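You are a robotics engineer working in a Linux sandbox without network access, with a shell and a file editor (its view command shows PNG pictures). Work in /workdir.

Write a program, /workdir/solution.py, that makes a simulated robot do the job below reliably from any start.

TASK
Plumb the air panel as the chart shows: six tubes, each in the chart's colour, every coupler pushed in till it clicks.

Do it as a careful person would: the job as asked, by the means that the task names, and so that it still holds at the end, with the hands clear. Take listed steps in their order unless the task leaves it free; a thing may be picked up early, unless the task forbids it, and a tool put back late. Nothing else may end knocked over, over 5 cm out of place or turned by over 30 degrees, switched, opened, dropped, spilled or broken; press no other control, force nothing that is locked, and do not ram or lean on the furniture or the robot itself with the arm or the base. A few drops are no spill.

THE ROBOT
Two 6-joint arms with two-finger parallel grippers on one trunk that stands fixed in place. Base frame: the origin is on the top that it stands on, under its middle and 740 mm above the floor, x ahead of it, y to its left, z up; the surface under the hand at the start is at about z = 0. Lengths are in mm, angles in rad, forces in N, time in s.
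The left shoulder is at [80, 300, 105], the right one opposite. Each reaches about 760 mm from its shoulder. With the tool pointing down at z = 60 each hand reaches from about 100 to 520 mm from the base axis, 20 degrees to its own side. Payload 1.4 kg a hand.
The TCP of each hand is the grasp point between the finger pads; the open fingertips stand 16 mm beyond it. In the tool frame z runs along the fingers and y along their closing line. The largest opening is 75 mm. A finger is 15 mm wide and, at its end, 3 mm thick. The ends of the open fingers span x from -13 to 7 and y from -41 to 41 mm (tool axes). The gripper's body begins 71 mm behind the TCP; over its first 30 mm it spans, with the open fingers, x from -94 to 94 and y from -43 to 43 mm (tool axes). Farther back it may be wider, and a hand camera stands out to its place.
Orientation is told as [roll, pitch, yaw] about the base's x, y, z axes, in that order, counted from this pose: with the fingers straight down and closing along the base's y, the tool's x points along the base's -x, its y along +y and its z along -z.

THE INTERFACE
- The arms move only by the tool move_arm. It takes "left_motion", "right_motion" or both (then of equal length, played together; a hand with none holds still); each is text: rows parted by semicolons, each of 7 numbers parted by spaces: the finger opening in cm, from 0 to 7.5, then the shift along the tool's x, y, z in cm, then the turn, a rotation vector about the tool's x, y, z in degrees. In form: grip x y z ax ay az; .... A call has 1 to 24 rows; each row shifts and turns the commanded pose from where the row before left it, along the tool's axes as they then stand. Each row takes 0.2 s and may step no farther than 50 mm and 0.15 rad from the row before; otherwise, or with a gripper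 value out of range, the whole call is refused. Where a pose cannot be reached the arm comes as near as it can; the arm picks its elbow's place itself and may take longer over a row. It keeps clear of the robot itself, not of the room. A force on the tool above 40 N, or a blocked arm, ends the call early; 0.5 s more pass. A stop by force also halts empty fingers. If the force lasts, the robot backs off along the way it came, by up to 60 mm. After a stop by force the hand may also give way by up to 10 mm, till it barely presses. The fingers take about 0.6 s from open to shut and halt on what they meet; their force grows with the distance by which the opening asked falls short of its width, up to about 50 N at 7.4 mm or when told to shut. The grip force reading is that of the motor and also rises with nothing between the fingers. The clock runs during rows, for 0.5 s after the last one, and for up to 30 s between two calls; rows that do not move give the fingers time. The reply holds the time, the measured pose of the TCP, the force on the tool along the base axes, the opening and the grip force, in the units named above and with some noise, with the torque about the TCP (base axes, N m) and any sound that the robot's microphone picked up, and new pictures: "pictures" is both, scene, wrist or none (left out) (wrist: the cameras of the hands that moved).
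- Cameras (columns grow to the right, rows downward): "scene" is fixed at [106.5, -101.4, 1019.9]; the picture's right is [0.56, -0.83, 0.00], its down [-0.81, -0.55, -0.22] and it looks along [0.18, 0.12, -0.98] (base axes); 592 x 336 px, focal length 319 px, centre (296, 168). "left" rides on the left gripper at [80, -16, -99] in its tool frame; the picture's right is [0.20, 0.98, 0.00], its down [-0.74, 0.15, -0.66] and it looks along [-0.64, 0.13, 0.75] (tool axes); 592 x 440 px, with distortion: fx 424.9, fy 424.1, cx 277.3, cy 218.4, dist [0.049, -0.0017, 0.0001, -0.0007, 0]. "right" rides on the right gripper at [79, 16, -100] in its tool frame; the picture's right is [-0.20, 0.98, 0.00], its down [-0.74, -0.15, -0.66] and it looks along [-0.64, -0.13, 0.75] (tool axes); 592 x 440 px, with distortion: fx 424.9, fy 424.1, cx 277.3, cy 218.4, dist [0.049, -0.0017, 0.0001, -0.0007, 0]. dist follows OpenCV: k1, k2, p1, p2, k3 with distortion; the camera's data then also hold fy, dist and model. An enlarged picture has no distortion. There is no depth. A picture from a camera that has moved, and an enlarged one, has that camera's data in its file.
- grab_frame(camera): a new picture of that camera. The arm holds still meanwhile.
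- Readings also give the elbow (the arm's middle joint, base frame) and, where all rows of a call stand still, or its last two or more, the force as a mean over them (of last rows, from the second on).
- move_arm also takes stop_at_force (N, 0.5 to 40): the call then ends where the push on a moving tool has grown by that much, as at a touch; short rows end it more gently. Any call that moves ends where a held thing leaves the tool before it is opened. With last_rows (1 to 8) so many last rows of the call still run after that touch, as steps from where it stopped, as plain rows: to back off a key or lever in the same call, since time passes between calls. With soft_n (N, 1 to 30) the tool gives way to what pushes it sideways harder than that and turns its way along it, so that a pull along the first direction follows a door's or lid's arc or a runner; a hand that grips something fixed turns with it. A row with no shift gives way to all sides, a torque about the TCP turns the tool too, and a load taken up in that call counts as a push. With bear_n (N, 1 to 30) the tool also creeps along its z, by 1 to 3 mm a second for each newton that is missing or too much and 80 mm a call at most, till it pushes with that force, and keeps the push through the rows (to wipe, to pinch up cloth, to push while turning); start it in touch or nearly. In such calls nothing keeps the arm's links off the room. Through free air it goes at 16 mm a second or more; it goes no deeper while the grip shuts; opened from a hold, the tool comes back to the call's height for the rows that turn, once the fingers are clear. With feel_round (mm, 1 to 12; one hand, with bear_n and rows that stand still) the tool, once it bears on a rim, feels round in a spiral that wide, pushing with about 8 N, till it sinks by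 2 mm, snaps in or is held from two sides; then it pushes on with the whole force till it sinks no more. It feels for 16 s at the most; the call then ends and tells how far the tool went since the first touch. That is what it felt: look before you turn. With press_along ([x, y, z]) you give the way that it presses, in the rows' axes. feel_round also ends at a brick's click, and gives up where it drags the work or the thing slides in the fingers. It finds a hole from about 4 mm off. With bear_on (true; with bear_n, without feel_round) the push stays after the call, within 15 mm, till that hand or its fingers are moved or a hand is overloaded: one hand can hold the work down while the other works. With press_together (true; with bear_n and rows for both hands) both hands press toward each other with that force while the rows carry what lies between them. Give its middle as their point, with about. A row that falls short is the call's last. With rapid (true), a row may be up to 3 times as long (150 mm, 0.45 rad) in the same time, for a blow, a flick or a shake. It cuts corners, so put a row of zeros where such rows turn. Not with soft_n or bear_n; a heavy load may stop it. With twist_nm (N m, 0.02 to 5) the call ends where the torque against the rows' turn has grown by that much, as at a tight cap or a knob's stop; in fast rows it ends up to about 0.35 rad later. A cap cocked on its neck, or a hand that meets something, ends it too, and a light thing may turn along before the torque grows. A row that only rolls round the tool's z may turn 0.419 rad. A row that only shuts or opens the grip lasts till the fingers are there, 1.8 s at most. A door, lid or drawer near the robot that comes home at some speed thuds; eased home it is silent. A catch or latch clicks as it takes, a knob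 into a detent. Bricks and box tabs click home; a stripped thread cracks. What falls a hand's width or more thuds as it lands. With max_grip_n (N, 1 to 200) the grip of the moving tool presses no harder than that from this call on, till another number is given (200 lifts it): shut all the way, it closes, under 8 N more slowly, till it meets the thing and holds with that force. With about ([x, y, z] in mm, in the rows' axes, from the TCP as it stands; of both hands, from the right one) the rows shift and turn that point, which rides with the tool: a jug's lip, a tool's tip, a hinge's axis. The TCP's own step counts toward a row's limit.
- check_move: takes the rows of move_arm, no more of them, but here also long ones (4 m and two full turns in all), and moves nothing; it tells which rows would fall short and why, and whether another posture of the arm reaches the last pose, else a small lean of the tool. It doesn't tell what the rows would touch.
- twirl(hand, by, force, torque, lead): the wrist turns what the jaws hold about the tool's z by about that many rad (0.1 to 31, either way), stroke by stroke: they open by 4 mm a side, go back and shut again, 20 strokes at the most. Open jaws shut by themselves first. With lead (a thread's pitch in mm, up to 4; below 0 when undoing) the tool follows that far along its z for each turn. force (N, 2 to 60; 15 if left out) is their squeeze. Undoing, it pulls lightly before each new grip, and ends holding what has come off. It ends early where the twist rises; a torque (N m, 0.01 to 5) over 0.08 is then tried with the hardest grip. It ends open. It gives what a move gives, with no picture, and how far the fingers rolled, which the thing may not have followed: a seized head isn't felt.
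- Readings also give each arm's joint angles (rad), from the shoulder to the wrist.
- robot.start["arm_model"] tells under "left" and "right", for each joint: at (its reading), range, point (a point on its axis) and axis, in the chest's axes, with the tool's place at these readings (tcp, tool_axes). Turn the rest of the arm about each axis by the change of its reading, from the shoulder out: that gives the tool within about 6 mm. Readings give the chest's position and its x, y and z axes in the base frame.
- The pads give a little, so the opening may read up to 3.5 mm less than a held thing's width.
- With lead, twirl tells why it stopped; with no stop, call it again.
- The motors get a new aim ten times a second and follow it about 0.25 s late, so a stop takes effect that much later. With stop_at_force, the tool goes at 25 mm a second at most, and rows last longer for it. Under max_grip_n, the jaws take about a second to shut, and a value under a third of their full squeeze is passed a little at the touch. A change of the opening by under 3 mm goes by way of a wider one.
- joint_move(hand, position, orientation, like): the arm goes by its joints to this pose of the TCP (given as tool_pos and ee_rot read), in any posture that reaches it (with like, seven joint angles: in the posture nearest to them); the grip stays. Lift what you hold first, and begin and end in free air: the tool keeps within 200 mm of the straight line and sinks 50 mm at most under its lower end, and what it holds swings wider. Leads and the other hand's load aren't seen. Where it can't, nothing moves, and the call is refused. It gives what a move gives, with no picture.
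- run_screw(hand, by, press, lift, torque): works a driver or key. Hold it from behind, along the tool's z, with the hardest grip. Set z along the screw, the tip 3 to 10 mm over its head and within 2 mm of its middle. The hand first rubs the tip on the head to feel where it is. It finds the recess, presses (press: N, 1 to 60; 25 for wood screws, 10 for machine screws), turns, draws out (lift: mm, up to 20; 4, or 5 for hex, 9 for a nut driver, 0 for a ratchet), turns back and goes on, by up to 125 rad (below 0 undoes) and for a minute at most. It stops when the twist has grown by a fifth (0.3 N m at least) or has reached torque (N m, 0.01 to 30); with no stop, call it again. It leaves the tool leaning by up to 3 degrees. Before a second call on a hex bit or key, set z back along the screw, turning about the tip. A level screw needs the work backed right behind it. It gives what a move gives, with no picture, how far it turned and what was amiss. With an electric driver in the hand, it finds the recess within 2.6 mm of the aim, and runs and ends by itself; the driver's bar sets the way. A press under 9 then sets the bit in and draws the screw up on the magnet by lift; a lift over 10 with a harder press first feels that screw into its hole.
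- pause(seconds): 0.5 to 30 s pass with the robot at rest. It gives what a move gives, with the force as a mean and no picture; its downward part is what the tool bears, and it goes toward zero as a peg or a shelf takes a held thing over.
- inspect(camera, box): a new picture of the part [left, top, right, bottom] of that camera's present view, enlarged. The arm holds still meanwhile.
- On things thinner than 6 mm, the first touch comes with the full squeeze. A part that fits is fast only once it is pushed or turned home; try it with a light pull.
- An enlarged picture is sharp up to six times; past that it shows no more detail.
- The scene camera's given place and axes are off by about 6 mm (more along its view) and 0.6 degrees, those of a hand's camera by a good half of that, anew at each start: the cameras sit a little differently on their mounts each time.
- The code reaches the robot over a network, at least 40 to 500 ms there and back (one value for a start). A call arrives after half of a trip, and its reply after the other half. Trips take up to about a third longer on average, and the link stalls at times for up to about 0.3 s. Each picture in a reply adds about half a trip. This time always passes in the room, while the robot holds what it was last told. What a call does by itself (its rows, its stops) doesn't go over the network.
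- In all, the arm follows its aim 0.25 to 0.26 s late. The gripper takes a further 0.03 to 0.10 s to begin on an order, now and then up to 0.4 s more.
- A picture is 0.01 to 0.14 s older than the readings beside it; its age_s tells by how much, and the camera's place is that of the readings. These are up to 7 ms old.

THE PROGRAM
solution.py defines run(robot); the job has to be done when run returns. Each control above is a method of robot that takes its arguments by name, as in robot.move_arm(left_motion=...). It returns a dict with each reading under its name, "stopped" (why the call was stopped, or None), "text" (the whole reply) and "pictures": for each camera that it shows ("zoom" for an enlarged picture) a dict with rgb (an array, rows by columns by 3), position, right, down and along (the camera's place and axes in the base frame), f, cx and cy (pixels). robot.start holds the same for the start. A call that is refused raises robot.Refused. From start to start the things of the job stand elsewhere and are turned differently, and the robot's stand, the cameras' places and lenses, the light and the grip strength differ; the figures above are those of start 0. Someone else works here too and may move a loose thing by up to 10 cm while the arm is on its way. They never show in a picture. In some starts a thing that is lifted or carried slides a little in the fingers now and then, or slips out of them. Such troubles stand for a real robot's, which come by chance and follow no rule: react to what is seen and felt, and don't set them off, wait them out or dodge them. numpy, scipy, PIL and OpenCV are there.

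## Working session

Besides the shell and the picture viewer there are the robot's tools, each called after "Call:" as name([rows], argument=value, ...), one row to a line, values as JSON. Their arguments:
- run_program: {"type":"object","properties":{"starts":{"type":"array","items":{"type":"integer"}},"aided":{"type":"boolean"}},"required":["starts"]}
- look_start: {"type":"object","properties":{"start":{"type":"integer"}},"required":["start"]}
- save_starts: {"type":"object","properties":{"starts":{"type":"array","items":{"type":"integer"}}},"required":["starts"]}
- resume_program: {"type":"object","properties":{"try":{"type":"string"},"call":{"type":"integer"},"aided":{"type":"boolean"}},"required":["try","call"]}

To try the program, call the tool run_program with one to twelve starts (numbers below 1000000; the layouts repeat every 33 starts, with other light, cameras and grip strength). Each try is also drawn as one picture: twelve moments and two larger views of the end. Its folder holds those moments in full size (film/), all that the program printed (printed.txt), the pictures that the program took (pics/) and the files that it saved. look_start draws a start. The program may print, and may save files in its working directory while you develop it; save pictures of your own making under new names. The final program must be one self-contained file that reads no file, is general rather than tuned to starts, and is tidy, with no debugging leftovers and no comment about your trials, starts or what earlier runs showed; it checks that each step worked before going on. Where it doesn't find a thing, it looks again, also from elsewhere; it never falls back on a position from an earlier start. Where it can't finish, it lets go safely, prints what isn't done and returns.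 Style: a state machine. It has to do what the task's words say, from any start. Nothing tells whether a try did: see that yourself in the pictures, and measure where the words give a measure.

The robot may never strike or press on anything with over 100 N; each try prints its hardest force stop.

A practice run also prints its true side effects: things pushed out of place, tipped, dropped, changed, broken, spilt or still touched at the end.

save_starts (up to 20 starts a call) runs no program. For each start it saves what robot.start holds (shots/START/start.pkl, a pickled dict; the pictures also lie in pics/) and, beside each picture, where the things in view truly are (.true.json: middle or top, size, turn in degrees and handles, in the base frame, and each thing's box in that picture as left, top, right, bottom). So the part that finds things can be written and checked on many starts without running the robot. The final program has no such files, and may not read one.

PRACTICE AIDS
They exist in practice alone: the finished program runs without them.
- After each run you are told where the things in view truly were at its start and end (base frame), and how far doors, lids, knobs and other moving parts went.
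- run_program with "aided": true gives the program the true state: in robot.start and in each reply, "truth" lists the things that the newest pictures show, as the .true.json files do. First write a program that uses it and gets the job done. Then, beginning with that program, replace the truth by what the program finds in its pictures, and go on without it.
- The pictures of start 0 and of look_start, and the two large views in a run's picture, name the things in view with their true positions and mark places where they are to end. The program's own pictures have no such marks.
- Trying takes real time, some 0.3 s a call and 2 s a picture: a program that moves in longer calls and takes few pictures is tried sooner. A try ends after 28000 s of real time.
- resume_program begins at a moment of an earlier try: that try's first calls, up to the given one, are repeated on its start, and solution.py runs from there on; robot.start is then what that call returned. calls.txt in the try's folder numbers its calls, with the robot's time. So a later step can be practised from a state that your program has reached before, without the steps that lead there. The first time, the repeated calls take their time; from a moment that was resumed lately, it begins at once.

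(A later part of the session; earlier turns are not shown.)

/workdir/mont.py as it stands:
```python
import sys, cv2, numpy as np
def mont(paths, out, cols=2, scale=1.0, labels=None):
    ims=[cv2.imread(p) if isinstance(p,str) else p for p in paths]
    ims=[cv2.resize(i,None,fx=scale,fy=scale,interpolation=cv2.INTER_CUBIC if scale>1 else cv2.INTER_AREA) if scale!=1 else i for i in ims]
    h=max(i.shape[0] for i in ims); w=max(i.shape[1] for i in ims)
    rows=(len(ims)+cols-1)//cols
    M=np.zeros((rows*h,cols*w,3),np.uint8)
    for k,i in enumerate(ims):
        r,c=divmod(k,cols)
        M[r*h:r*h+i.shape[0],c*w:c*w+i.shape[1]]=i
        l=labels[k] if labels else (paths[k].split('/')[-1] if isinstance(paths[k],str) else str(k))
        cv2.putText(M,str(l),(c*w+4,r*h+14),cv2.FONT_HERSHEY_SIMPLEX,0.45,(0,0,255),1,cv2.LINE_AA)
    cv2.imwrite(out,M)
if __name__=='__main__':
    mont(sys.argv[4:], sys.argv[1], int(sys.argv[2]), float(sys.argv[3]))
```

Call:
run_program(starts=[7], aided=true)

```text
start 7: the program ran to its end; ended at 15 s after 12 calls; force stops 0; side effects: none; picture: runs/004_start7/film.png
truly, at the start (base frame, mm): black air tube middle [264.0, 231.0, 7.0]; black coupler middle [331.0, 306.0, 7.0], turned -66.0 degrees; black coupler middle [379.0, 258.0, 8.0], turned -64.0 degrees; blue air tube middle [292.0, 197.0, 4.0]; blue coupler middle [404.0, 185.0, 7.0], turned -114.0 degrees; blue coupler middle [372.0, 127.0, 7.0], turned -108.0 degrees; yellow air tube middle [275.0, -91.0, 6.0]; yellow coupler middle [374.0, -58.0, 7.0], turned -90.0 degrees; yellow coupler middle [384.0, -121.0, 7.0], turned -92.0 degrees; blue air tube middle [270.0, -125.0, 4.0]; blue coupler middle [376.0, -90.0, 7.0], turned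 -89.0 degrees; blue coupler middle [373.0, -154.0, 7.0], turned -89.0 degrees; yellow air tube middle [259.0, -230.0, 4.0]; yellow coupler middle [368.0, -234.0, 7.0], turned -109.0 degrees; yellow coupler middle [347.0, -295.0, 7.0], turned -109.0 degrees; black air tube middle [256.0, -347.0, 4.0]
truly, at the end (base frame, mm): black air tube middle [264.0, 231.0, 7.0]; black coupler middle [331.0, 306.0, 7.0], turned -66.0 degrees; black coupler middle [379.0, 258.0, 8.0], turned -64.0 degrees; blue air tube middle [292.0, 197.0, 4.0]; blue coupler middle [404.0, 185.0, 7.0], turned -114.0 degrees; blue coupler middle [372.0, 127.0, 7.0], turned -108.0 degrees; yellow air tube middle [275.0, -91.0, 6.0]; yellow coupler middle [374.0, -58.0, 7.0], turned -90.0 degrees; yellow coupler middle [384.0, -121.0, 7.0], turned -92.0 degrees; blue air tube middle [270.0, -125.0, 4.0]; blue coupler middle [376.0, -90.0, 7.0], turned -89.0 degrees; blue coupler middle [373.0, -154.0, 7.0], turned -89.0 degrees; yellow air tube middle [259.0, -230.0, 4.0]; yellow coupler middle [368.0, -234.0, 7.0], turned -109.0 degrees; yellow coupler middle [347.0, -295.0, 7.0], turned -109.0 degrees; black air tube middle [256.0, -347.0, 4.0]
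 reach', 'every row is in reach': '', 'truth': [{'name': 'black air tube', 'centre': [264.0, 231.0, 7.0], 'corners': [[200.0, 217.0, 4.0], [223.0, 178.0, 8.0], [361.0, 249.0, 8.0], [312.0, 298.0, 7.0]], 'top_z': 9.0}, {'name': 'black coupler', 'centre': [331.0, 306.0, 7.0], 'size': [14.0, 14.0, 44.0], 'yaw': -66.0, 'tilt': 90, 'foot_top_z': [0.0, 14.0]}, {'name': 'black coupler', 'centre': [379.0, 258.0, 8.0], 'size': [14.0, 14.0, 44.0], 'yaw': -64.0, 'tilt': 87, 'foot_top_z': [-1.0, 16.0]}, {'name': 'blue air tube', 'centre': [292.0, 197.0, 4.0], 'corners': [[227.0, 196.0, 3.0], [353.0, 133.0, 7.0], [386.0, 193.0, 7.0], [247.0, 244.0, 3.0]], 'top_z': 7.0}, {'name': 'blue coupler', 'centre': [404.0, 185.0, 7.0], 'size': [14.0, 14.0, 44.0], 'yaw': -114.0, 'tilt': 90, 'foot_top_z': [0.0, 14.0]}, {'name': 'blue coupler', 'centre': [372.0, 127.0, 7.0], 'size': [14.0, 14.0, 44.0], 'yaw': -108.0, 'tilt': 90, 'foot_top_z': [0.0, 14.0]}, {'name': 'yellow air tube', 'centre': [275.0, -91.0, 6.0], 'corners': [[209.0, -73.0, 7.0], [216.0, -118.0, 9.0], [364.0, -120.0, 7.0], [354.0, -58.0, 7.0]], 'top_z': 9.0}, {'name': 'yellow coupler', 'centre': [374.0, -58.0, 7.0], 'size': [14.0, 14.0, 44.0], 'yaw': -90.0, 'tilt': 90, 'foot_top_z': [0.0, 14.0]}, {'name': 'yellow coupler', 'centre': [384.0, -121.0, 7.0], 'size': [14.0, 14.0, 44.0], 'yaw': -92.0, 'tilt': 90, 'foot_top_z': [0.0, 14.0]}, {'name': 'blue air tube', 'centre': [270.0, -125.0, 4.0], 'corners': [[209.0, -103.0, 3.0], [206.0, -149.0, 3.0], [353.0, -154.0, 7.0], [356.0, -90.0, 7.0]], 'top_z': 7.0}, {'name': 'blue coupler', 'centre': [376.0, -90.0, 7.0], 'size': [14.0, 14.0, 44.0], 'yaw': -89.0, 'tilt': 90, 'foot_top_z': [0.0, 14.0]}, {'name': 'blue coupler', 'centre': [373.0, -154.0, 7.0], 'size': [14.0, 14.0, 44.0], 'yaw':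 -89.0, 'tilt': 90, 'foot_top_z': [0.0, 14.0]}, {'name': 'yellow air tube', 'centre': [259.0, -230.0, 4.0], 'corners': [[192.0, -231.0, 3.0], [328.0, -288.0, 7.0], [349.0, -228.0, 7.0], [207.0, -188.0, 3.0]], 'top_z': 7.0}, {'name': 'yellow coupler', 'centre': [368.0, -234.0, 7.0], 'size': [14.0, 14.0, 44.0], 'yaw': -109.0, 'tilt': 90, 'foot_top_z': [0.0, 14.0]}, {'name': 'yellow coupler', 'centre': [347.0, -295.0, 7.0], 'size': [14.0, 14.0, 44.0], 'yaw': -109.0, 'tilt': 90, 'foot_top_z': [0.0, 14.0]}, {'name': 'black air tube', 'centre': [256.0, -347.0, 4.0], 'corners': [[189.0, -354.0, 3.0], [330.0, -398.0, 7.0], [345.0, -336.0, 7.0], [201.0, -311.0, 3.0]], 'top_z': 7.0}], 'pictures': {}}
```

```bash
cd /workdir; ls -R runs/004_start7 | head -60; cut -c1-400 runs/004_start7/printed.txt | head -120; cat runs/004_start7/calls.txt | cut -c1-200
```

```text
runs/004_start7:
calls.txt
film
film.png
log.pkl
pics
printed.txt
solution.py

runs/004_start7/film:
00_0s.png
01_4s.png
02_4s.png
03_6s.png
04_6s.png
05_10s.png
06_10s.png
07_12s.png
08_12s.png
09_14s.png
10_14s.png
11_15s.png

runs/004_start7/pics:
000_left.json
000_left.png
000_right.json
000_right.png
000_scene.json
000_scene.png
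005_left.json
005_left.png
005_right.json
005_right.png
005_scene.json
005_scene.png
006_left.json
006_left.png
006_right.json
006_right.png
006_scene.json
006_scene.png
007_left.json
007_left.png
007_right.json
007_right.png
007_scene.json
007_scene.png
008_left.json
008_left.png
008_right.json
008_right.png
008_scene.json
008_scene.png
009_zoom.json
009_zoom.png
010_right.json
010_right.png
011_left.json
011_left.png
/workdir/runs/004_start7 3.13.15 (main, Aug  5 2026, 12:25:43) [GCC 15.3.0] ['.link', 'solution.py', 'printed.txt', 'pics']
['Refused', 'start']
start t=0.00 None [396.9, 297.6, 137.8] [-0.002, 0.002, 0.002] [-1.2, 0.2, 0.9] 75.0 | [397.1, -297.7, 129.4] [0.003, 0.01, -0.002] [0.4, 0.1, 0.4] 75.0
still t=0.80 None [396.9, 297.5, 137.8] [-0.002, 0.002, 0.002] [-0.7, 0.5, -0.1] 75.0 | [397.2, -297.6, 129.4] [0.003, 0.01, -0.002] [0.8, 0.2, -0.5] 75.0
still t=1.60 None [396.9, 297.5, 137.8] [-0.002, 0.002, 0.002] [-1.1, -0.6, 0.3] 75.0 | [397.2, -297.6, 129.4] [0.003, 0.01, -0.002] [0.2, 0.6, 0.1] 75.0
still t=2.40 None [396.9, 297.5, 137.8] [-0.002, 0.002, 0.002] [-1.2, 0.7, -1.3] 75.0 | [397.1, -297.6, 129.4] [0.003, 0.01, -0.002] [0.9, 0.0, -0.1] 75.0
time: 2.4
left_tool_pos: [396.9, 297.5, 137.8]
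left_ee_rot: [-0.002, 0.002, 0.002]
left_wrist_force: [-1.2, 0.7, -1.3]
left_mean force: [0.16, 0.4, -0.3]
left_torque: [0.0, -0.02, -0.01]
left_finger_gap: 75.0
left_gripper_force: 0.2
left_joint angles: [0.005, 0.436, 0.0, 1.241, 1.466, 1.569, 0.007]
left_elbow: [192.0, 299.0, 344.0]
right_tool_pos: [397.1, -297.6, 129.4]
right_ee_rot: [0.003, 0.01, -0.002]
right_wrist_force: [0.9, 0.0, -0.1]
right_mean force: [0.36, 0.02, 0.05]
right_torque: [-0.01, -0.02, 0.0]
right_finger_gap: 75.0
right_gripper_force: 0.1
right_joint angles: [0.005, 0.442, 0.0, 1.267, 1.443, 1.567, 0.005]
right_elbow: [192.9, -298.9, 344.1]
left joints allow a turn about the tool's z of: [2.094, -2.094]
right joints allow a turn about the tool's z of: [2.094, -2.094]
chest position: [-0.1, -0.1, 104.9]
chest axes: [[1.0, 0.0, 0.0], [0.0, 1.0, 0.0], [0.0, 0.0, 1.0]]
cmd [400, 300, 220] [400, -300, 220]
mv t=3.20 None [397.4, 297.3, 153.3] [-0.002, 0.0, 0.0] [-1.8, 0.4, -0.9] 75.0 | [397.6, -297.8, 150.8] [0.003, 0.01, -0.002] [-3.0, 0.1, -1.4] 75.0
cmd [300, 200, 220] [300, -200, 220]
mv t=4.10 None [394.1, 296.2, 152.1] [-0.001, 0.006, 0.0] [1.8, 0.4, 1.2] 75.0 | [396.1, -297.0, 150.4] [0.003, 0.012, 0.0] [2.7, -0.5, 1.7] 75.0
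cmd [300, 120, 160] [300, -120, 160]
mv t=6.50 None [423.2, 215.5, 100.2] [-0.007, -0.49, 0.003] [1.5, -0.7, -0.2] 75.0 | [423.7, -215.6, 98.2] [0.007, -0.485, -0.005] [3.0, 0.5, 1.1] 75.0
cmd [380, 120, 110] [380, -120, 110]
mv t=9.50 None [516.7, 216.3, 94.4] [-0.009, -0.843, 0.007] [0.1, -0.5, 0.0] 13.9 | [516.9, -215.4, 91.6] [0.011, -0.832, -0.007] [-0.8, 0.8, 0.4] 14.3
cmd [400, 120, 60] [400, -120, 60]
mv t=11.70 None [558.2, 216.7, 60.7] [-0.005, -0.852, 0.005] [-0.8, 0.7, -0.3] 13.9 | [558.4, -216.7, 56.7] [0.004, -0.831, -0.007] [-1.9, 0.6, 0.2] 14.3
time: 11.7
left_tool_pos: [558.2, 216.7, 60.7]
left_ee_rot: [-0.005, -0.852, 0.005]
left_wrist_force: [-0.8, 0.7, -0.3]
left_mean force: [-1.6, 0.52, 0.36]
left_torque: [0.06, -0.02, 0.03]
left_finger_gap: 13.9
left_gripper_force: 0.1
left_joint angles: [0.204, 0.398, 0.0, 1.805, 0.098, 1.723, 0.14]
left_elbow: [179.9, 274.9, 348.1]
right_tool_pos: [558.4, -216.7, 56.7]
right_ee_rot: [0.004, -0.831, -0.007]
right_wrist_force: [-1.9, 0.6, 0.2]
right_mean force: [-1.65, -0.45, 0.08]
right_torque: [-0.03, 0.03, -0.01]
right_finger_gap: 14.3
right_gripper_force: 0.1
right_joint angles: [0.202, 0.414, 0.0, 1.784, 0.124, 1.721, 0.141]
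right_elbow: [183.9, -274.9, 347.1]
left joints allow a turn about the tool's z of: [2.269, -1.92]
right joints allow a turn about the tool's z of: [1.92, -2.269]
chest position: [-0.1, -0.1, 104.9]
chest axes: [[1.0, 0.0, 0.0], [0.0, 1.0, 0.0], [0.0, 0.0, 1.0]]
zoom t=-1.00 None None None None None | None None None None
2.97 times; it has an f, cx and cy of its own
{'position': array([430.6, 200.3,  66.3]), 'right': array([-0.1342,  0.9786, -0.1559]), 'down': array([-0.0108,  0.1558,  0.9877]), 'along': array([ 0.991 ,  0.1342, -0.0103]), 'f': 1261.3, 'cx': 228.8, 'cy': 468.4, 'age_s': 0.075} (444, 592, 3)
grab t=-1.00 None None None None None | None None None None
taken
cmd [400, 120, 160] [400, -120, 160]
mv t=14.40 None [511.5, 217.3, 145.6] [0.0, -0.845, -0.002] [0.4, 0.6, 0.3] 0.0 | [513.0, -216.1, 144.6] [-0.004, -0.837, 0.002] [1.0, 0.0, -0.7] 0.0
{'stopped': None, 'text': 'every row is in reach', 'every row is in reach': '', 'truth': [{'name': 'black air tube', 'centre': [264.0, 231.0, 7.0], 'corners': [[200.0, 217.0, 4.0], [223.0, 178.0, 8.0], [361.0, 249.0, 8.0], [312.0, 298.0, 7.0]], 'top_z': 9.0}, {'name': 'black coupler', 'centre': [331.0, 306.0, 7.0], 'size': [14.0, 14.0, 44.0], 'yaw': -66.0, 'tilt': 90, 'foot_top_z': [0.0, 14.0]}, {
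1 0.8 s move_arm
2 1.6 s move_arm
3 2.4 s move_arm
4 3.2 s move_arm
5 4.1 s move_arm
6 6.5 s move_arm
7 9.5 s move_arm
8 11.7 s move_arm
9 12.2 s inspect
10 12.3 s grab_frame
11 14.4 s move_arm
12 14.7 s check_move
```

```bash
cd /workdir; python3 - <<'EOF'
import pickle
L=pickle.load(open('runs/004_start7/log.pkl','rb'))
for i in (4,5,6): print(L[i][1]['text']); print([k for k in L[i][1]]); print()
from mont import mont
mont([f'runs/004_start7/pics/{n}.png' for n in ['006_right','006_left','007_right','007_left','008_right','008_left']],'v/a.png',2,1.0)
EOF
```

```text
time: 3.2
left_tool_pos: [397.4, 297.3, 153.3]
left_ee_rot: [-0.002, 0.0, 0.0]
left_wrist_force: [-1.8, 0.4, -0.9]
left_torque: [0.02, -0.02, -0.03]
left_finger_gap: 75.0
left_gripper_force: 0.0
left_joint angles: [0.005, 0.447, 0.0, 1.162, 1.532, 1.569, 0.007]
left_elbow: [194.1, 299.1, 343.0]
left hand out of reach, approached as far as the arm can: row 1 (row 1: joint 4 at its end (1 is at the shoulder); short by 5.0 mm and 0.0 rad)
right_tool_pos: [397.6, -297.8, 150.8]
right_ee_rot: [0.003, 0.01, -0.002]
right_wrist_force: [-3.0, 0.1, -1.4]
right_torque: [-0.01, 0.01, 0.01]
right_finger_gap: 75.0
right_gripper_force: 0.1
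right_joint angles: [0.003, 0.457, 0.0, 1.159, 1.536, 1.567, 0.005]
right_elbow: [196.1, -298.8, 342.0]
left joints allow a turn about the tool's z of: [2.094, -2.094]
right joints allow a turn about the tool's z of: [2.094, -2.094]
chest position: [-0.1, -0.1, 104.9]
chest axes: [[1.0, 0.0, 0.0], [0.0, 1.0, 0.0], [0.0, 0.0, 1.0]]
['stopped', 'text', 'time', 'left_tool_pos', 'left_ee_rot', 'left_wrist_force', 'left_torque', 'left_finger_gap', 'left_gripper_force', 'left_joint angles', 'left_elbow', 'left hand out of reach, approached as far as the arm can', 'right_tool_pos', 'right_ee_rot', 'right_wrist_force', 'right_torque', 'right_finger_gap', 'right_gripper_force', 'right_joint angles', 'right_elbow', "left joints allow a turn about the tool's z of", "right joints allow a turn about the tool's z of", 'chest position', 'chest axes', 'truth', 'pictures']

time: 4.1
left_tool_pos: [394.1, 296.2, 152.1]
left_ee_rot: [-0.001, 0.006, 0.0]
left_wrist_force: [1.8, 0.4, 1.2]
left_torque: [0.0, 0.02, -0.01]
left_finger_gap: 75.0
left_gripper_force: 0.0
left_joint angles: [0.009, 0.436, 0.0, 1.183, 1.525, 1.569, 0.009]
left_elbow: [191.9, 298.8, 343.8]
left hand out of reach, approached as far as the arm can: row 1 (row 1: joint 4 at its end (1 is at the shoulder); short by 14.0 mm and 0.052 rad)
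right_tool_pos: [396.1, -297.0, 150.4]
right_ee_rot: [0.003, 0.012, 0.0]
right_wrist_force: [2.7, -0.5, 1.7]
right_torque: [-0.01, 0.03, 0.01]
right_finger_gap: 75.0
right_gripper_force: 0.1
right_joint angles: [0.007, 0.452, 0.0, 1.171, 1.532, 1.567, 0.005]
right_elbow: [195.1, -299.0, 342.8]
right hand out of reach, approached as far as the arm can: row 1 (row 1: joint 4 at its end (1 is at the shoulder); short by 15.0 mm and 0.052 rad)
left joints allow a turn about the tool's z of: [2.094, -2.094]
right joints allow a turn about the tool's z of: [2.094, -2.094]
chest position: [-0.1, -0.1, 104.9]
chest axes: [[1.0, 0.0, 0.0], [0.0, 1.0, 0.0], [0.0, 0.0, 1.0]]
['stopped', 'text', 'time', 'left_tool_pos', 'left_ee_rot', 'left_wrist_force', 'left_torque', 'left_finger_gap', 'left_gripper_force', 'left_joint angles', 'left_elbow', 'left hand out of reach, approached as far as the arm can', 'right_tool_pos', 'right_ee_rot', 'right_wrist_force', 'right_torque', 'right_finger_gap', 'right_gripper_force', 'right_joint angles', 'right_elbow', 'right hand out of reach, approached as far as the arm can', "left joints allow a turn about the tool's z of", "right joints allow a turn about the tool's z of", 'chest position', 'chest axes', 'truth', 'pictures']

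time: 6.5
left_tool_pos: [423.2, 215.5, 100.2]
left_ee_rot: [-0.007, -0.49, 0.003]
left_wrist_force: [1.5, -0.7, -0.2]
left_torque: [0.01, 0.03, -0.01]
left_finger_gap: 75.0
left_gripper_force: 0.1
left_joint angles: [0.253, 0.117, 0.0, 1.831, 0.717, 1.682, 0.227]
left_elbow: [109.1, 286.9, 366.7]
right_tool_pos: [423.7, -215.6, 98.2]
right_ee_rot: [0.007, -0.485, -0.005]
right_wrist_force: [3.0, 0.5, 1.1]
right_torque: [0.02, 0.04, 0.03]
right_finger_gap: 75.0
right_gripper_force: 0.0
right_joint angles: [0.251, 0.122, 0.0, 1.829, 0.717, 1.681, 0.227]
right_elbow: [111.1, -286.9, 367.1]
left joints allow a turn about the tool's z of: [2.269, -1.92]
right joints allow a turn about the tool's z of: [1.92, -2.269]
chest position: [-0.1, -0.1, 104.9]
chest axes: [[1.0, 0.0, 0.0], [0.0, 1.0, 0.0], [0.0, 0.0, 1.0]]
['stopped', 'text', 'time', 'left_tool_pos', 'left_ee_rot', 'left_wrist_force', 'left_torque', 'left_finger_gap', 'left_gripper_force', 'left_joint angles', 'left_elbow', 'right_tool_pos', 'right_ee_rot', 'right_wrist_force', 'right_torque', 'right_finger_gap', 'right_gripper_force', 'right_joint angles', 'right_elbow', "left joints allow a turn about the tool's z of", "right joints allow a turn about the tool's z of", 'chest position', 'chest axes', 'truth', 'pictures']
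```

View /workdir/v/a.png

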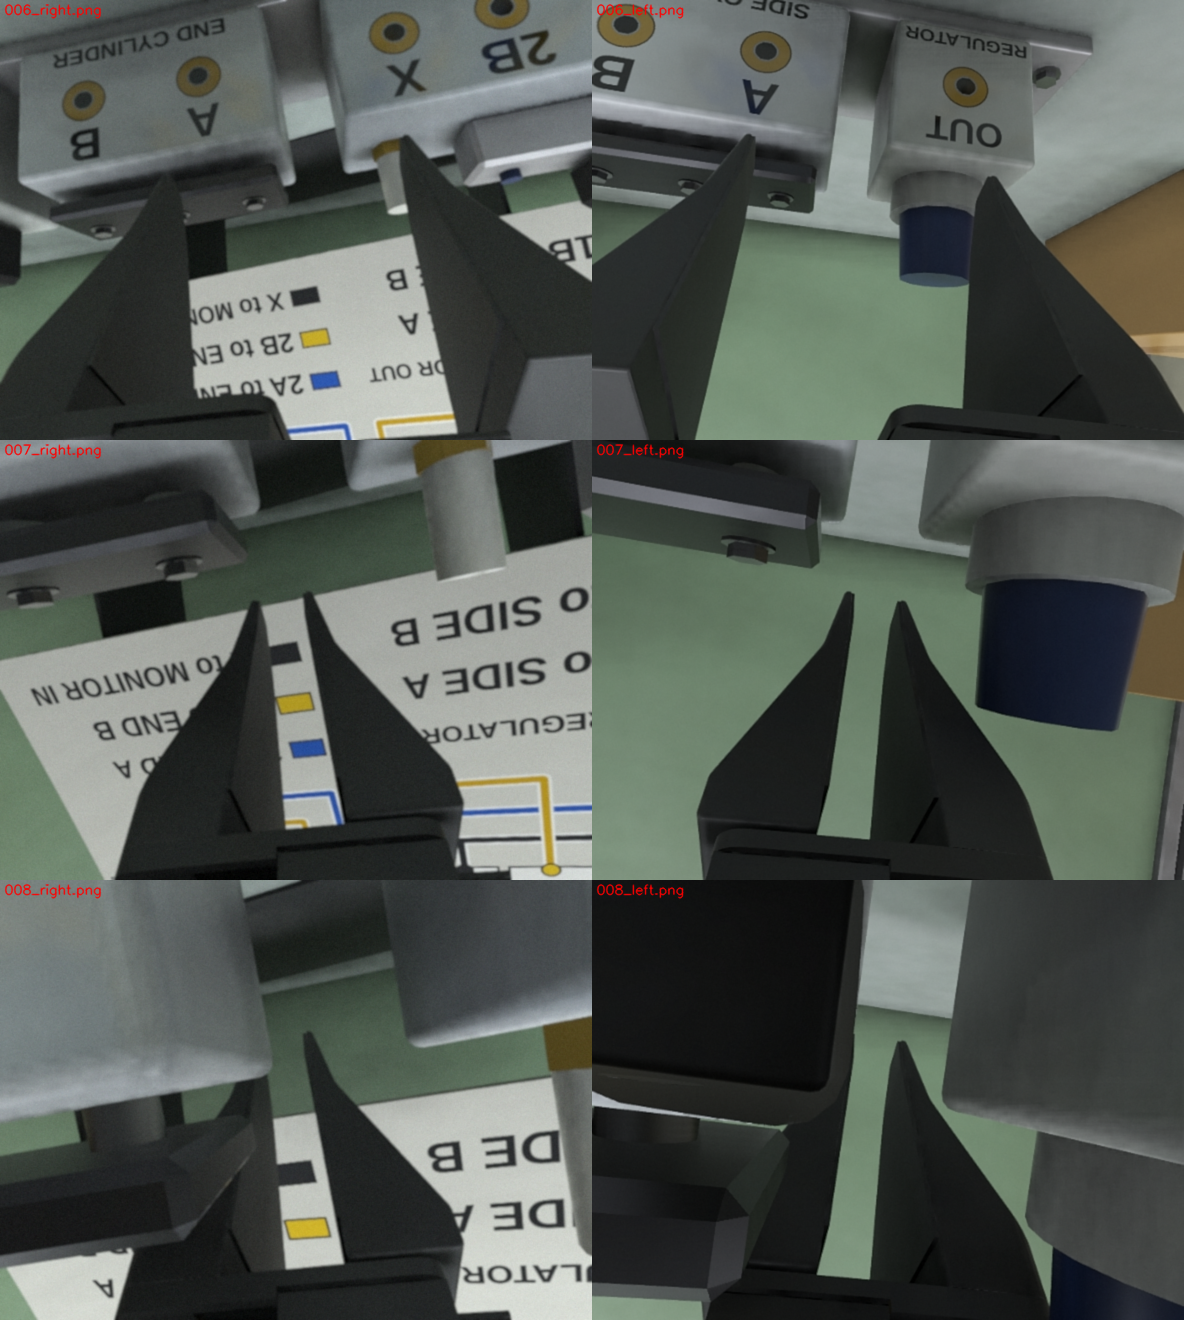

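View /workdir/runs/004_start7/film.png

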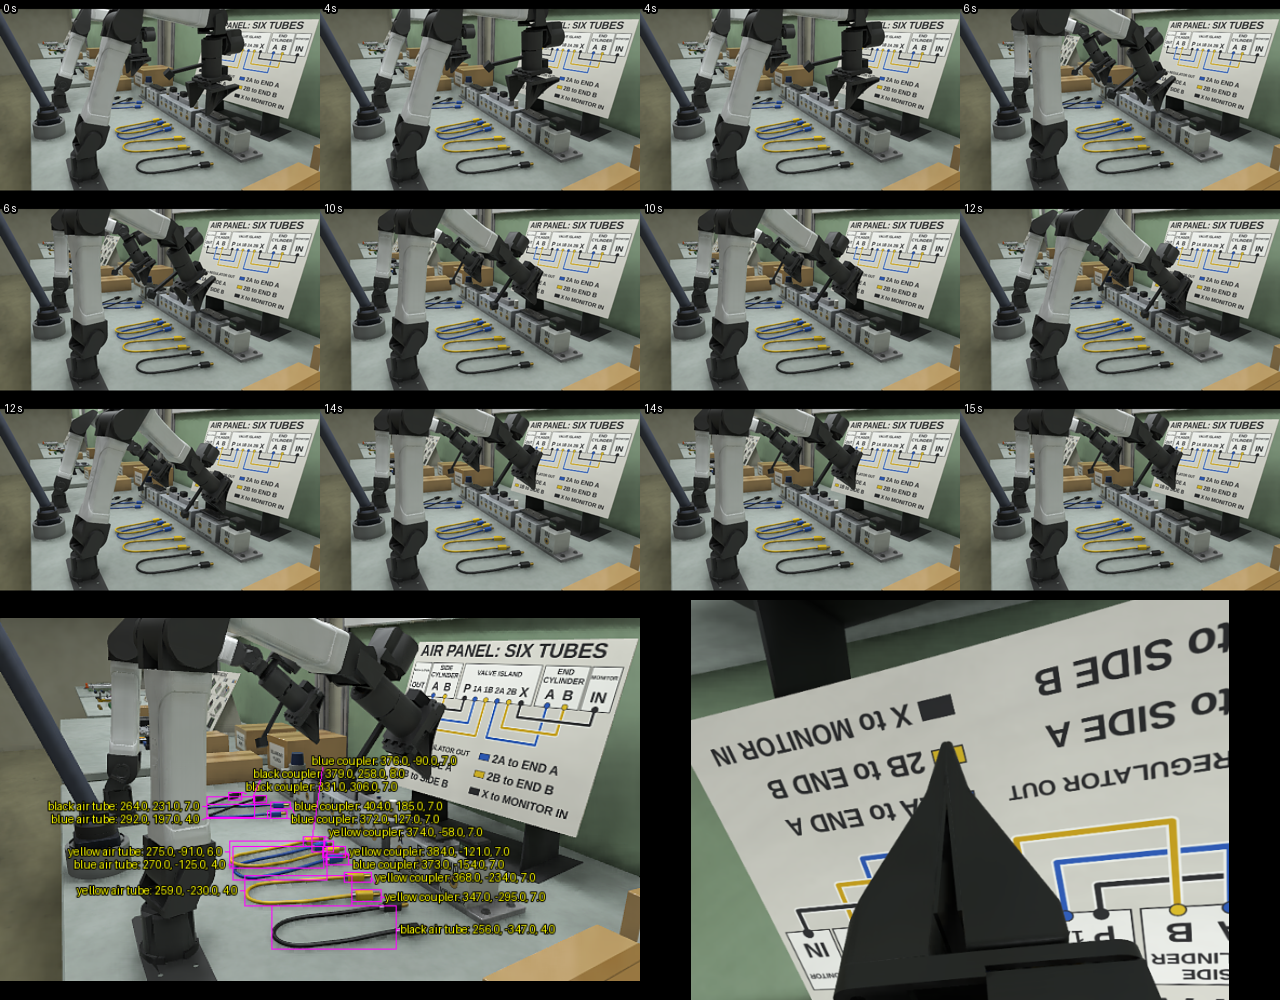

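```bash
cd /workdir; cat > lib.py <<'EOF'
import pickle, numpy as np, cv2
from scipy.spatial.transform import Rotation as Rot
R0=np.diag([-1.,1.,-1.])
def rpy(r,p,y): return Rot.from_euler('xyz',[r,p,y]).as_matrix()@R0
def torpy(R): return Rot.from_matrix(R@R0).as_euler('xyz')
def rv2m(v): return cv2.Rodrigues(np.asarray(v,float))[0]
def m2rv(R): return Rot.from_matrix(R).as_rotvec()
J=[0,1,3,4,5,6]
class Kin:
    def __init__(s,start,side):
        m=start['arm_model'][side]
        s.at=np.array(m['at'])[J]; s.rng=np.array(m['range'])[J]
        o=np.array(start['chest position'])
        s.pt=np.array(m['point'])[J]+o; s.ax=np.array(m['axis'])[J]; s.ax/=np.linalg.norm(s.ax,axis=1)[:,None]
        s.tcp=np.array(m['tcp'])+o; s.T=Rot.from_matrix(np.array(m['tool_axes']).T).as_matrix()
    def fk(s,q,jac=False):
        R=np.eye(3); t=np.zeros(3); A=[];P=[]
        for i in range(6):
            A.append(R@s.ax[i]); P.append(R@s.pt[i]+t)
            Ri=rv2m(s.ax[i]*(q[i]-s.at[i]))
            t=t+R@(s.pt[i]-Ri@s.pt[i]); R=R@Ri
        p=R@s.tcp+t; Rt=R@s.T
        if not jac: return p,Rt
        A=np.array(A);P=np.array(P)
        return p,Rt,np.vstack([np.cross(A,p-P).T,A.T])
    def ik(s,p,R,q0=None):
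        q=np.array(s.at if q0 is None else q0,float)
        for it in range(60):
            pp,RR,Jm=s.fk(q,True)
            e=np.r_[p-pp,m2rv(R@RR.T)*200]; Jm[3:]*=200
            if np.abs(e).max()<0.01: break
            dq=np.linalg.solve(Jm.T@Jm+4*np.eye(6),Jm.T@e)
            q=q+dq*min(1,0.4/np.abs(dq).max())
        ok=np.abs(e).max()<0.1
        return q,(np.minimum(q-s.rng[:,0],s.rng[:,1]-q).min() if ok else -9)
def project(pic,P):
    P=np.atleast_2d(np.asarray(P,float))-pic['position']
    z=P@pic['along']; x=P@pic['right']/z; y=P@pic['down']/z
    if 'dist' in pic:
        k1,k2,p1,p2,k3=pic['dist']; r2=x*x+y*y; g=1+k1*r2+k2*r2*r2+k3*r2**3
        x,y=x*g+2*p1*x*y+p2*(r2+2*x*x), y*g+p1*(r2+2*y*y)+2*p2*x*y
    return np.c_[pic['cx']+pic['f']*x,pic['cy']+pic.get('fy',pic['f'])*y]
def rays(pic,uv):
    uv=np.atleast_2d(np.asarray(uv,float))
    K=np.array([[pic['f'],0,pic['cx']],[0,pic.get('fy',pic['f']),pic['cy']],[0,0,1]])
    xy=cv2.undistortPoints(uv[:,None],K,np.asarray(pic.get('dist',np.zeros(5)),float))[:,0]
    d=xy[:,:1]*pic['right']+xy[:,1:]*pic['down']+pic['along']
    return d/np.linalg.norm(d,axis=1)[:,None]
def onplane(pic,uv,n,c):
    d=rays(pic,uv); n=np.array(n,float)
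    return pic['position']+d*((c-pic['position']@n)/(d@n))[:,None]
class Bot:
    def __init__(s,robot):
        s.r=robot; s.last=robot.start; s.log=[('start',robot.start)]; s.g={h:robot.start[h+'_finger_gap'] for h in ('left','right')}
        s.kin={h:Kin(robot.start,h) for h in ('left','right')} if 'arm_model' in robot.start else {h:Kin(pickle.load(open('/workdir/shots/0/start.pkl','rb')),h) for h in ('left','right')}
        s.n=0
    def pose(s,h): return np.array(s.last[h+'_tool_pos']),rpy(*s.last[h+'_ee_rot'])
    def rec(s,tag,r,hands=()):
        s.n+=1
        s.log.append((tag,r))
        if 'time' in r: s.last=r
        for h in hands:
            print(s.n,tag,'t=%.1f'%r['time'],h[0],r[h+'_tool_pos'],r[h+'_ee_rot'],'F',r[h+'_wrist_force'],'gap',r[h+'_finger_gap'],r[h+'_gripper_force'],r['stopped'] or '')
        for l in r['text'].split('\n'):
            if not l.startswith(('time','left_','right_','chest','left joints','right joints','taken')) and 'times; it' not in l: print('   >>',l)
        return r
    def rows(s,h,way,g=None,n=None,extra=0,step=30):
        if g is not None: s.g[h]=g
        p0,Rc=s.pose(h); out=[]
        for p,R in way:
            p=np.array(p,float); rv=m2rv(Rc.T@R)
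            k=n or int(max(1,np.ceil(np.linalg.norm(p-p0)/step),np.ceil(np.linalg.norm(rv)/0.12)))
            for i in range(k):
                d=Rc.T@(p-p0)/k
                out.append('%.2f %.4f %.4f %.4f %.4f %.4f %.4f'%(s.g[h]/10,*(d/10),*np.degrees(rv/k)))
                Rc=Rc@rv2m(rv/k)
            p0=p
        return out+['%.2f 0 0 0 0 0 0'%(s.g[h]/10)]*extra
    def go(s,tag='',pictures='none',g=None,n=None,extra=0,step=30,left=None,right=None,**kw):
        M={}
        for h,w in (('left',left),('right',right)):
            if w is None: continue
            if isinstance(w,tuple): w=[w]
            for p,R in w:
                q,m=s.kin[h].ik(np.array(p,float),R)
                if m<0.02: print('!! unreachable',h,p,np.round(q,2))
            M[h]=s.rows(h,w,g,n,extra,step)
        k=max(len(v) for v in M.values())
        a={h+'_motion':'; '.join(v+['%.2f 0 0 0 0 0 0'%(s.g[h]/10)]*(k-len(v))) for h,v in M.items()}
        return s.rec(tag,s.r.move_arm(pictures=pictures,**a,**kw),M)
    def rel(s,h,d,tag='',rot=(0,0,0),**kw):
        p,R=s.pose(h)
        return s.go(tag,**{h:(p+np.array(d,float),rv2m(rot)@R)},**kw)
    def zoom(s,cam,box,tag='zoom'):
        return s.rec(tag,s.r.inspect(camera=cam,box=[int(round(b)) for b in box]))
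    def grab(s,cam,tag='grab'): return s.rec(tag,s.r.grab_frame(camera=cam))
    def save(s): pickle.dump(s.log,open('log.pkl','wb'))
EOF
python3 - <<'EOF'
import pickle,numpy as np
from lib import *
L=pickle.load(open('runs/004_start7/log.pkl','rb'))
for h in ('left','right'):
    K=Kin(L[0][1],h)
    for t,r in L:
        if 'time' in r:
            p,R=K.fk(np.array(r[h+'_joint angles'])[J]); print(np.round(p-r[h+'_tool_pos'],1),np.round(torpy(R)-r[h+'_ee_rot'],3))
K=Kin(L[0][1],'left')
for pitch in (0.3,0,-0.3,-0.6):
  for y in (300,100):
    print('pitch',pitch,'y',y)
    for z in (300,250,200,150,100,50,10):
        print('%4d'%z,' '.join('%5.2f'%K.ik(np.array([x,y,z]),rpy(0,pitch,0))[1] for x in range(100,600,50)))
EOF
```

```text
[ 0.1 -0.1 -0.1] [ 0.    -0.001 -0.   ]
[ 0.1  0.  -0.1] [ 0.    -0.001 -0.   ]
[ 0.1  0.  -0.1] [ 0.    -0.001 -0.   ]
[ 0.1  0.  -0.1] [ 0.    -0.001 -0.   ]
[-0.2  0.2  0. ] [ 0.    -0.001  0.002]
[ 0.3 -0.1  0.1] [-0.001 -0.004 -0.   ]
[-0.2 -0.7 -0.8] [-0.001  0.002 -0.   ]
[-0.4 -0.3 -0.5] [-0.     0.001 -0.002]
[-0.2 -0.4 -0.8] [-0.001  0.001  0.002]
[ 0.1  0.3 -0.1] [ 0.003  0.    -0.002]
[ 0.1 -0.6  0. ] [0.001 0.    0.   ]
[0. 0. 0.] [0.001 0.    0.002]
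[0. 0. 0.] [0.001 0.    0.002]
[0.1 0.  0. ] [0.001 0.    0.002]
[-0.3 -0.5  0.1] [0.001 0.    0.   ]
[-0.4  0.1 -0.5] [0.001 0.001 0.002]
[-0.   0.   0.1] [ 0.001 -0.     0.   ]
[ 0.  -0.4 -0.1] [-0.001 -0.     0.001]
[ 0.  -0.5 -0.5] [-0.002  0.001  0.002]
[-0.1 -0.2  0.3] [ 0.002 -0.002 -0.   ]
pitch 0.3 y 300
 300 -0.76 -0.72 -0.73 -0.80 -9.00 -9.00 -9.00 -9.00 -9.00 -9.00
 250 -0.56 -0.51 -0.49 -0.52 -0.60 -9.00 -9.00 -9.00 -9.00 -9.00
 200 -0.38 -0.32 -0.29 -0.29 -0.35 -0.48 -9.00 -9.00 -9.00 -9.00
 150 -0.20 -0.12 -0.09 -0.09 -0.14 -0.23 -0.43 -9.00 -9.00 -9.00
 100  0.00  0.08  0.11  0.10  0.06 -0.03 -0.17 -9.00 -9.00 -9.00
  50  0.23  0.30  0.32  0.30  0.25  0.16  0.02 -0.25 -9.00 -9.00
  10  0.38  0.50  0.50  0.46  0.39  0.29  0.16 -0.07 -9.00 -9.00
pitch 0.3 y 100
 300 -0.61 -0.68 -0.83 -9.00 -9.00 -9.00 -9.00 -9.00 -9.00 -9.00
 250 -0.37 -0.41 -0.48 -0.59 -9.00 -9.00 -9.00 -9.00 -9.00 -9.00
 200 -0.16 -0.20 -0.24 -0.32 -0.45 -9.00 -9.00 -9.00 -9.00 -9.00
 150  0.03  0.00 -0.04 -0.10 -0.20 -0.38 -9.00 -9.00 -9.00 -9.00
 100  0.24  0.20  0.16  0.09  0.01 -0.13 -9.00 -9.00 -9.00 -9.00
  50  0.45  0.40  0.35  0.28  0.19  0.06 -0.16 -9.00 -9.00 -9.00
  10  0.62  0.57  0.50  0.43  0.33  0.20  0.00 -9.00 -9.00 -9.00
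pitch 0 y 300
 300 -0.65 -0.58 -0.55 -0.55 -0.65 -9.00 -9.00 -9.00 -9.00 -9.00
 250 -0.47 -0.38 -0.32 -0.30 -0.31 -0.40 -9.00 -9.00 -9.00 -9.00
 200 -0.30 -0.20 -0.13 -0.09 -0.09 -0.13 -0.24 -9.00 -9.00 -9.00
 150 -0.14 -0.02  0.06  0.11  0.12  0.09  0.01 -0.17 -9.00 -9.00
 100  0.02  0.16  0.26  0.31  0.32  0.29  0.22  0.09 -9.00 -9.00
  50  0.20  0.37  0.47  0.52  0.52  0.48  0.41  0.29  0.08 -9.00
  10  0.30  0.40  0.55  0.69  0.68  0.63  0.55  0.44  0.25 -9.00
pitch 0 y 100
 300 -0.54 -0.56 -0.61 -9.00 -9.00 -9.00 -9.00 -9.00 -9.00 -9.00
 250 -0.30 -0.30 -0.31 -0.34 -0.45 -9.00 -9.00 -9.00 -9.00 -9.00
 200 -0.10 -0.09 -0.08 -0.10 -0.15 -0.27 -9.00 -9.00 -9.00 -9.00
 150  0.10  0.11  0.12  0.11  0.07 -0.00 -0.16 -9.00 -9.00 -9.00
 100  0.30  0.31  0.32  0.31  0.27  0.21  0.10 -0.19 -9.00 -9.00
  50  0.51  0.52  0.52  0.50  0.47  0.40  0.30  0.12 -9.00 -9.00
  10  0.66  0.69  0.69  0.66  0.62  0.54  0.44  0.28 -9.00 -9.00
pitch -0.3 y 300
 300 -0.51 -0.41 -0.32 -0.27 -0.25 -0.30 -9.00 -9.00 -9.00 -9.00
 250 -0.35 -0.22 -0.13 -0.05 -0.01 -0.01 -0.06 -0.34 -9.00 -9.00
 200 -0.21 -0.07  0.05  0.14  0.19  0.21  0.19  0.11 -9.00 -9.00
 150 -0.08  0.08  0.22  0.32  0.38  0.41  0.40  0.35  0.23 -9.00
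 100  0.03  0.23  0.40  0.51  0.58  0.61  0.60  0.55  0.45  0.26
  50  0.14  0.40  0.50  0.62  0.76  0.81  0.79  0.74  0.65  0.49
  10  0.23  0.27  0.36  0.48  0.65  0.83  0.95  0.89  0.79  0.64
pitch -0.3 y 100
 300 -0.52 -0.45 -0.40 -0.40 -0.53 -9.00 -9.00 -9.00 -9.00 -9.00
 250 -0.28 -0.21 -0.15 -0.11 -0.11 -0.16 -9.00 -9.00 -9.00 -9.00
 200 -0.08 -0.01  0.06  0.11  0.13  0.11  0.04 -9.00 -9.00 -9.00
 150  0.11  0.19  0.26  0.31  0.33  0.33  0.29  0.19 -9.00 -9.00
 100  0.31  0.39  0.46  0.51  0.53  0.53  0.49  0.41  0.26 -9.00
  50  0.52  0.60  0.66  0.71  0.73  0.72  0.68  0.61  0.48 -9.00
  10  0.61  0.64  0.71  0.81  0.89  0.88  0.83  0.75  0.63  0.40
pitch -0.6 y 300
 300 -0.34 -0.20 -0.07  0.02  0.10  0.14  0.14  0.08 -9.00 -9.00
 250 -0.20 -0.05  0.09  0.20  0.29  0.35  0.38  0.36  0.29 -9.00
 200 -0.10  0.08  0.23  0.37  0.47  0.55  0.58  0.58  0.54  0.43
 150 -0.02  0.18  0.37  0.53  0.66  0.74  0.78  0.79  0.75  0.67
 100  0.04  0.28  0.51  0.59  0.68  0.80  0.96  0.98  0.95  0.87
  50 -0.05  0.19  0.34  0.39  0.50  0.64  0.81  1.00  1.14  1.06
  10 -0.22  0.08  0.18  0.25  0.37  0.52  0.71  0.91  1.14  1.20
pitch -0.6 y 100
 300 -0.58 -0.41 -0.25 -0.13 -0.06 -0.04 -0.12 -9.00 -9.00 -9.00
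 250 -0.35 -0.19 -0.03  0.10  0.18  0.23  0.24  0.17 -9.00 -9.00
 200 -0.15  0.01  0.17  0.30  0.39  0.45  0.47  0.44  0.36 -9.00
 150  0.04  0.20  0.36  0.49  0.59  0.65  0.67  0.66  0.60  0.47
 100  0.24  0.40  0.56  0.69  0.79  0.85  0.87  0.86  0.81  0.70
  50  0.38  0.62  0.69  0.74  0.82  0.94  1.07  1.05  0.99  0.90
  10  0.38  0.57  0.57  0.62  0.72  0.84  1.00  1.19  1.13  1.03
```

```bash
cd /workdir; cat > solution.py <<'EOF'
import sys; sys.path.insert(0,'/workdir')
from lib import *
def run(robot):
    b=Bot(robot)
    sc=robot.start['pictures']['scene']
    def zs(P,w):
        u,v=project(sc,P)[0]; return b.zoom('scene',[u-w,v-w*.75,u+w,v+w*.75])
    try:
        b.go('a',left=([300,200,120],rpy(0,0,0)),right=([330,-300,110],rpy(0,0,0)),g=14,extra=2,pictures='wrist')
        zs([360,-300,150],90)
        zs([380,-345,7],30)
        zs([490,-300,40],60)
        zs([490,-190,40],60)
        zs([490,-50,40],60)
        for yaw in (0.6,-0.6):
            b.go('b',right=([330,-300,110],rpy(0,0,yaw)))
            zs([360,-300,150],90)
        for y in (300,200,100,0):
            for x,z,p in ((220,140,0),(400,60,-0.35)):
                b.go('c',left=([x,y,z],rpy(0,p,0)),right=([x,y-330,z],rpy(0,p,0)),pictures='wrist',g=75 if z>100 else 14)
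    finally: b.save()
EOF
```

```text
(no output)
```

Call:
run_program(starts=[40], aided=true)

```text
start 40: the program ran to its end; ended at 26 s after 18 calls; force stops 0; side effects: none; picture: runs/005_start40/film.png
truly, at the start (base frame, mm): black air tube middle [264.0, 231.0, 7.0]; black coupler middle [331.0, 306.0, 7.0], turned -66.0 degrees; black coupler middle [379.0, 258.0, 8.0], turned -64.0 degrees; blue air tube middle [292.0, 197.0, 4.0]; blue coupler middle [404.0, 185.0, 7.0], turned -114.0 degrees; blue coupler middle [372.0, 127.0, 7.0], turned -108.0 degrees; yellow air tube middle [275.0, -91.0, 6.0]; yellow coupler middle [374.0, -58.0, 7.0], turned -90.0 degrees; yellow coupler middle [384.0, -121.0, 7.0], turned -92.0 degrees; blue air tube middle [270.0, -125.0, 4.0]; blue coupler middle [376.0, -90.0, 7.0], turned -89.0 degrees; blue coupler middle [373.0, -154.0, 7.0], turned -89.0 degrees; yellow air tube middle [259.0, -230.0, 4.0]; yellow coupler middle [368.0, -234.0, 7.0], turned -109.0 degrees; yellow coupler middle [347.0, -295.0, 7.0], turned -109.0 degrees; black air tube middle [256.0, -347.0, 4.0]
truly, at the end (base frame, mm): black air tube middle [264.0, 231.0, 7.0]; black coupler middle [331.0, 306.0, 7.0], turned -66.0 degrees; black coupler middle [379.0, 258.0, 8.0], turned -64.0 degrees; blue air tube middle [292.0, 197.0, 4.0]; blue coupler middle [404.0, 185.0, 7.0], turned -114.0 degrees; blue coupler middle [372.0, 127.0, 7.0], turned -108.0 degrees; yellow air tube middle [275.0, -91.0, 6.0]; yellow coupler middle [374.0, -58.0, 7.0], turned -90.0 degrees; yellow coupler middle [384.0, -121.0, 7.0], turned -92.0 degrees; blue air tube middle [270.0, -125.0, 4.0]; blue coupler middle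 [376.0, -90.0, 7.0], turned -89.0 degrees; blue coupler middle [373.0, -154.0, 7.0], turned -89.0 degrees; yellow air tube middle [259.0, -230.0, 4.0]; yellow coupler middle [368.0, -234.0, 7.0], turned -109.0 degrees; yellow coupler middle [347.0, -295.0, 7.0], turned -109.0 degrees; black air tube middle [256.0, -347.0, 4.0]
1 a t=2.0 l [298.9, 198.3, 121.0] [-0.007, 0.007, -0.002] F [2.8, -1.3, 1.1] gap 13.9 0.0 
1 a t=2.0 r [329.2, -300.3, 109.3] [0.004, 0.003, -0.003] F [0.5, -0.1, 0.2] gap 13.9 0.1 
7 b t=4.7 r [330.4, -300.1, 110.3] [-0.002, 0.0, 0.597] F [1.0, 0.3, 0.3] gap 13.9 0.1 
9 b t=7.4 r [330.5, -299.4, 110.8] [-0.002, -0.003, -0.588] F [0.9, -0.3, 0.5] gap 13.9 0.1 
11 c t=10.2 l [223.6, 299.6, 139.8] [0.005, -0.01, 0.005] F [1.3, -0.3, 0.0] gap 74.9 0.0 
11 c t=10.2 r [221.2, -30.2, 138.5] [0.005, -0.002, -0.002] F [-0.6, 0.7, -0.1] gap 74.9 0.0 
12 c t=12.3 l [396.4, 301.3, 60.2] [0.0, -0.349, -0.002] F [0.6, -1.1, 1.5] gap 13.7 0.0 
12 c t=12.3 r [399.1, -32.5, 60.1] [-0.005, -0.346, -0.007] F [-1.6, 0.1, 0.2] gap 13.9 0.0 
13 c t=14.6 l [220.6, 200.3, 138.2] [0.0, 0.0, -0.007] F [1.5, -0.4, 0.3] gap 74.9 0.1 
13 c t=14.6 r [224.1, -128.8, 138.2] [0.002, -0.009, 0.01] F [1.4, 1.3, 1.2] gap 74.9 0.1 
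14 c t=16.9 l [398.9, 199.7, 61.8] [-0.003, -0.344, 0.009] F [0.3, 0.1, 0.4] gap 13.7 0.0 
14 c t=16.9 r [397.3, -131.0, 61.7] [0.0, -0.344, -0.003] F [1.1, -0.3, 1.0] gap 13.7 0.1 
15 c t=19.2 l [219.9, 102.6, 138.4] [0.007, -0.007, -0.005] F [0.4, 0.5, -1.2] gap 74.9 0.1 
15 c t=19.2 r [220.6, -228.6, 139.9] [-0.003, -0.002, -0.006] F [-0.7, 0.5, -0.5] gap 74.9 0.0 
16 c t=21.4 l [399.1, 97.7, 59.5] [-0.007, -0.342, 0.008] F [-1.4, 0.8, -0.7] gap 13.7 0.0 
16 c t=21.4 r [397.1, -227.7, 58.4] [0.003, -0.349, 0.002] F [2.1, 1.1, 0.8] gap 14.4 0.1 
17 c t=23.8 l [220.6, 1.7, 137.9] [0.0, -0.007, -0.007] F [-1.2, 0.9, -0.6] gap 74.9 0.1 
17 c t=23.8 r [222.0, -331.9, 142.5] [-0.002, -0.004, -0.004] F [0.9, 0.2, -0.2] gap 74.9 0.0 
18 c t=25.9 l [398.5, 0.1, 59.4] [0.003, -0.342, 0.007] F [0.2, -0.2, 1.0] gap 13.7 0.0 
18 c t=25.9 r [397.2, -330.4, 60.4] [-0.002, -0.34, 0.005] F [-1.7, -0.1, -0.2] gap 14.2 0.0
```

```bash
cd /workdir; python3 - <<'EOF'
from mont import mont
mont([f'runs/005_start40/pics/{n:03d}_zoom.png' for n in [2,8,10,3,4,5]],'v/a.png',3,1.0)
mont([f'runs/005_start40/pics/{n:03d}_{c}.png' for n in [11,13,12,14,16,18] for c in ('right','left')],'v/b.png',4,.8)
EOF
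```

```text
[ WARN:0@0.023] global loadsave.cpp:275 findDecoder imread_('runs/005_start40/pics/010_zoom.png'): can't open/read file: check file path/integrity
Traceback (most recent call last):
  File "<stdin>", line 2, in <module>
  File "/workdir/mont.py", line 5, in mont
    h=max(i.shape[0] for i in ims); w=max(i.shape[1] for i in ims)
  File "/workdir/mont.py", line 5, in <genexpr>
    h=max(i.shape[0] for i in ims); w=max(i.shape[1] for i in ims)
          ^^^^^^^
AttributeError: 'NoneType' object has no attribute 'shape'
```

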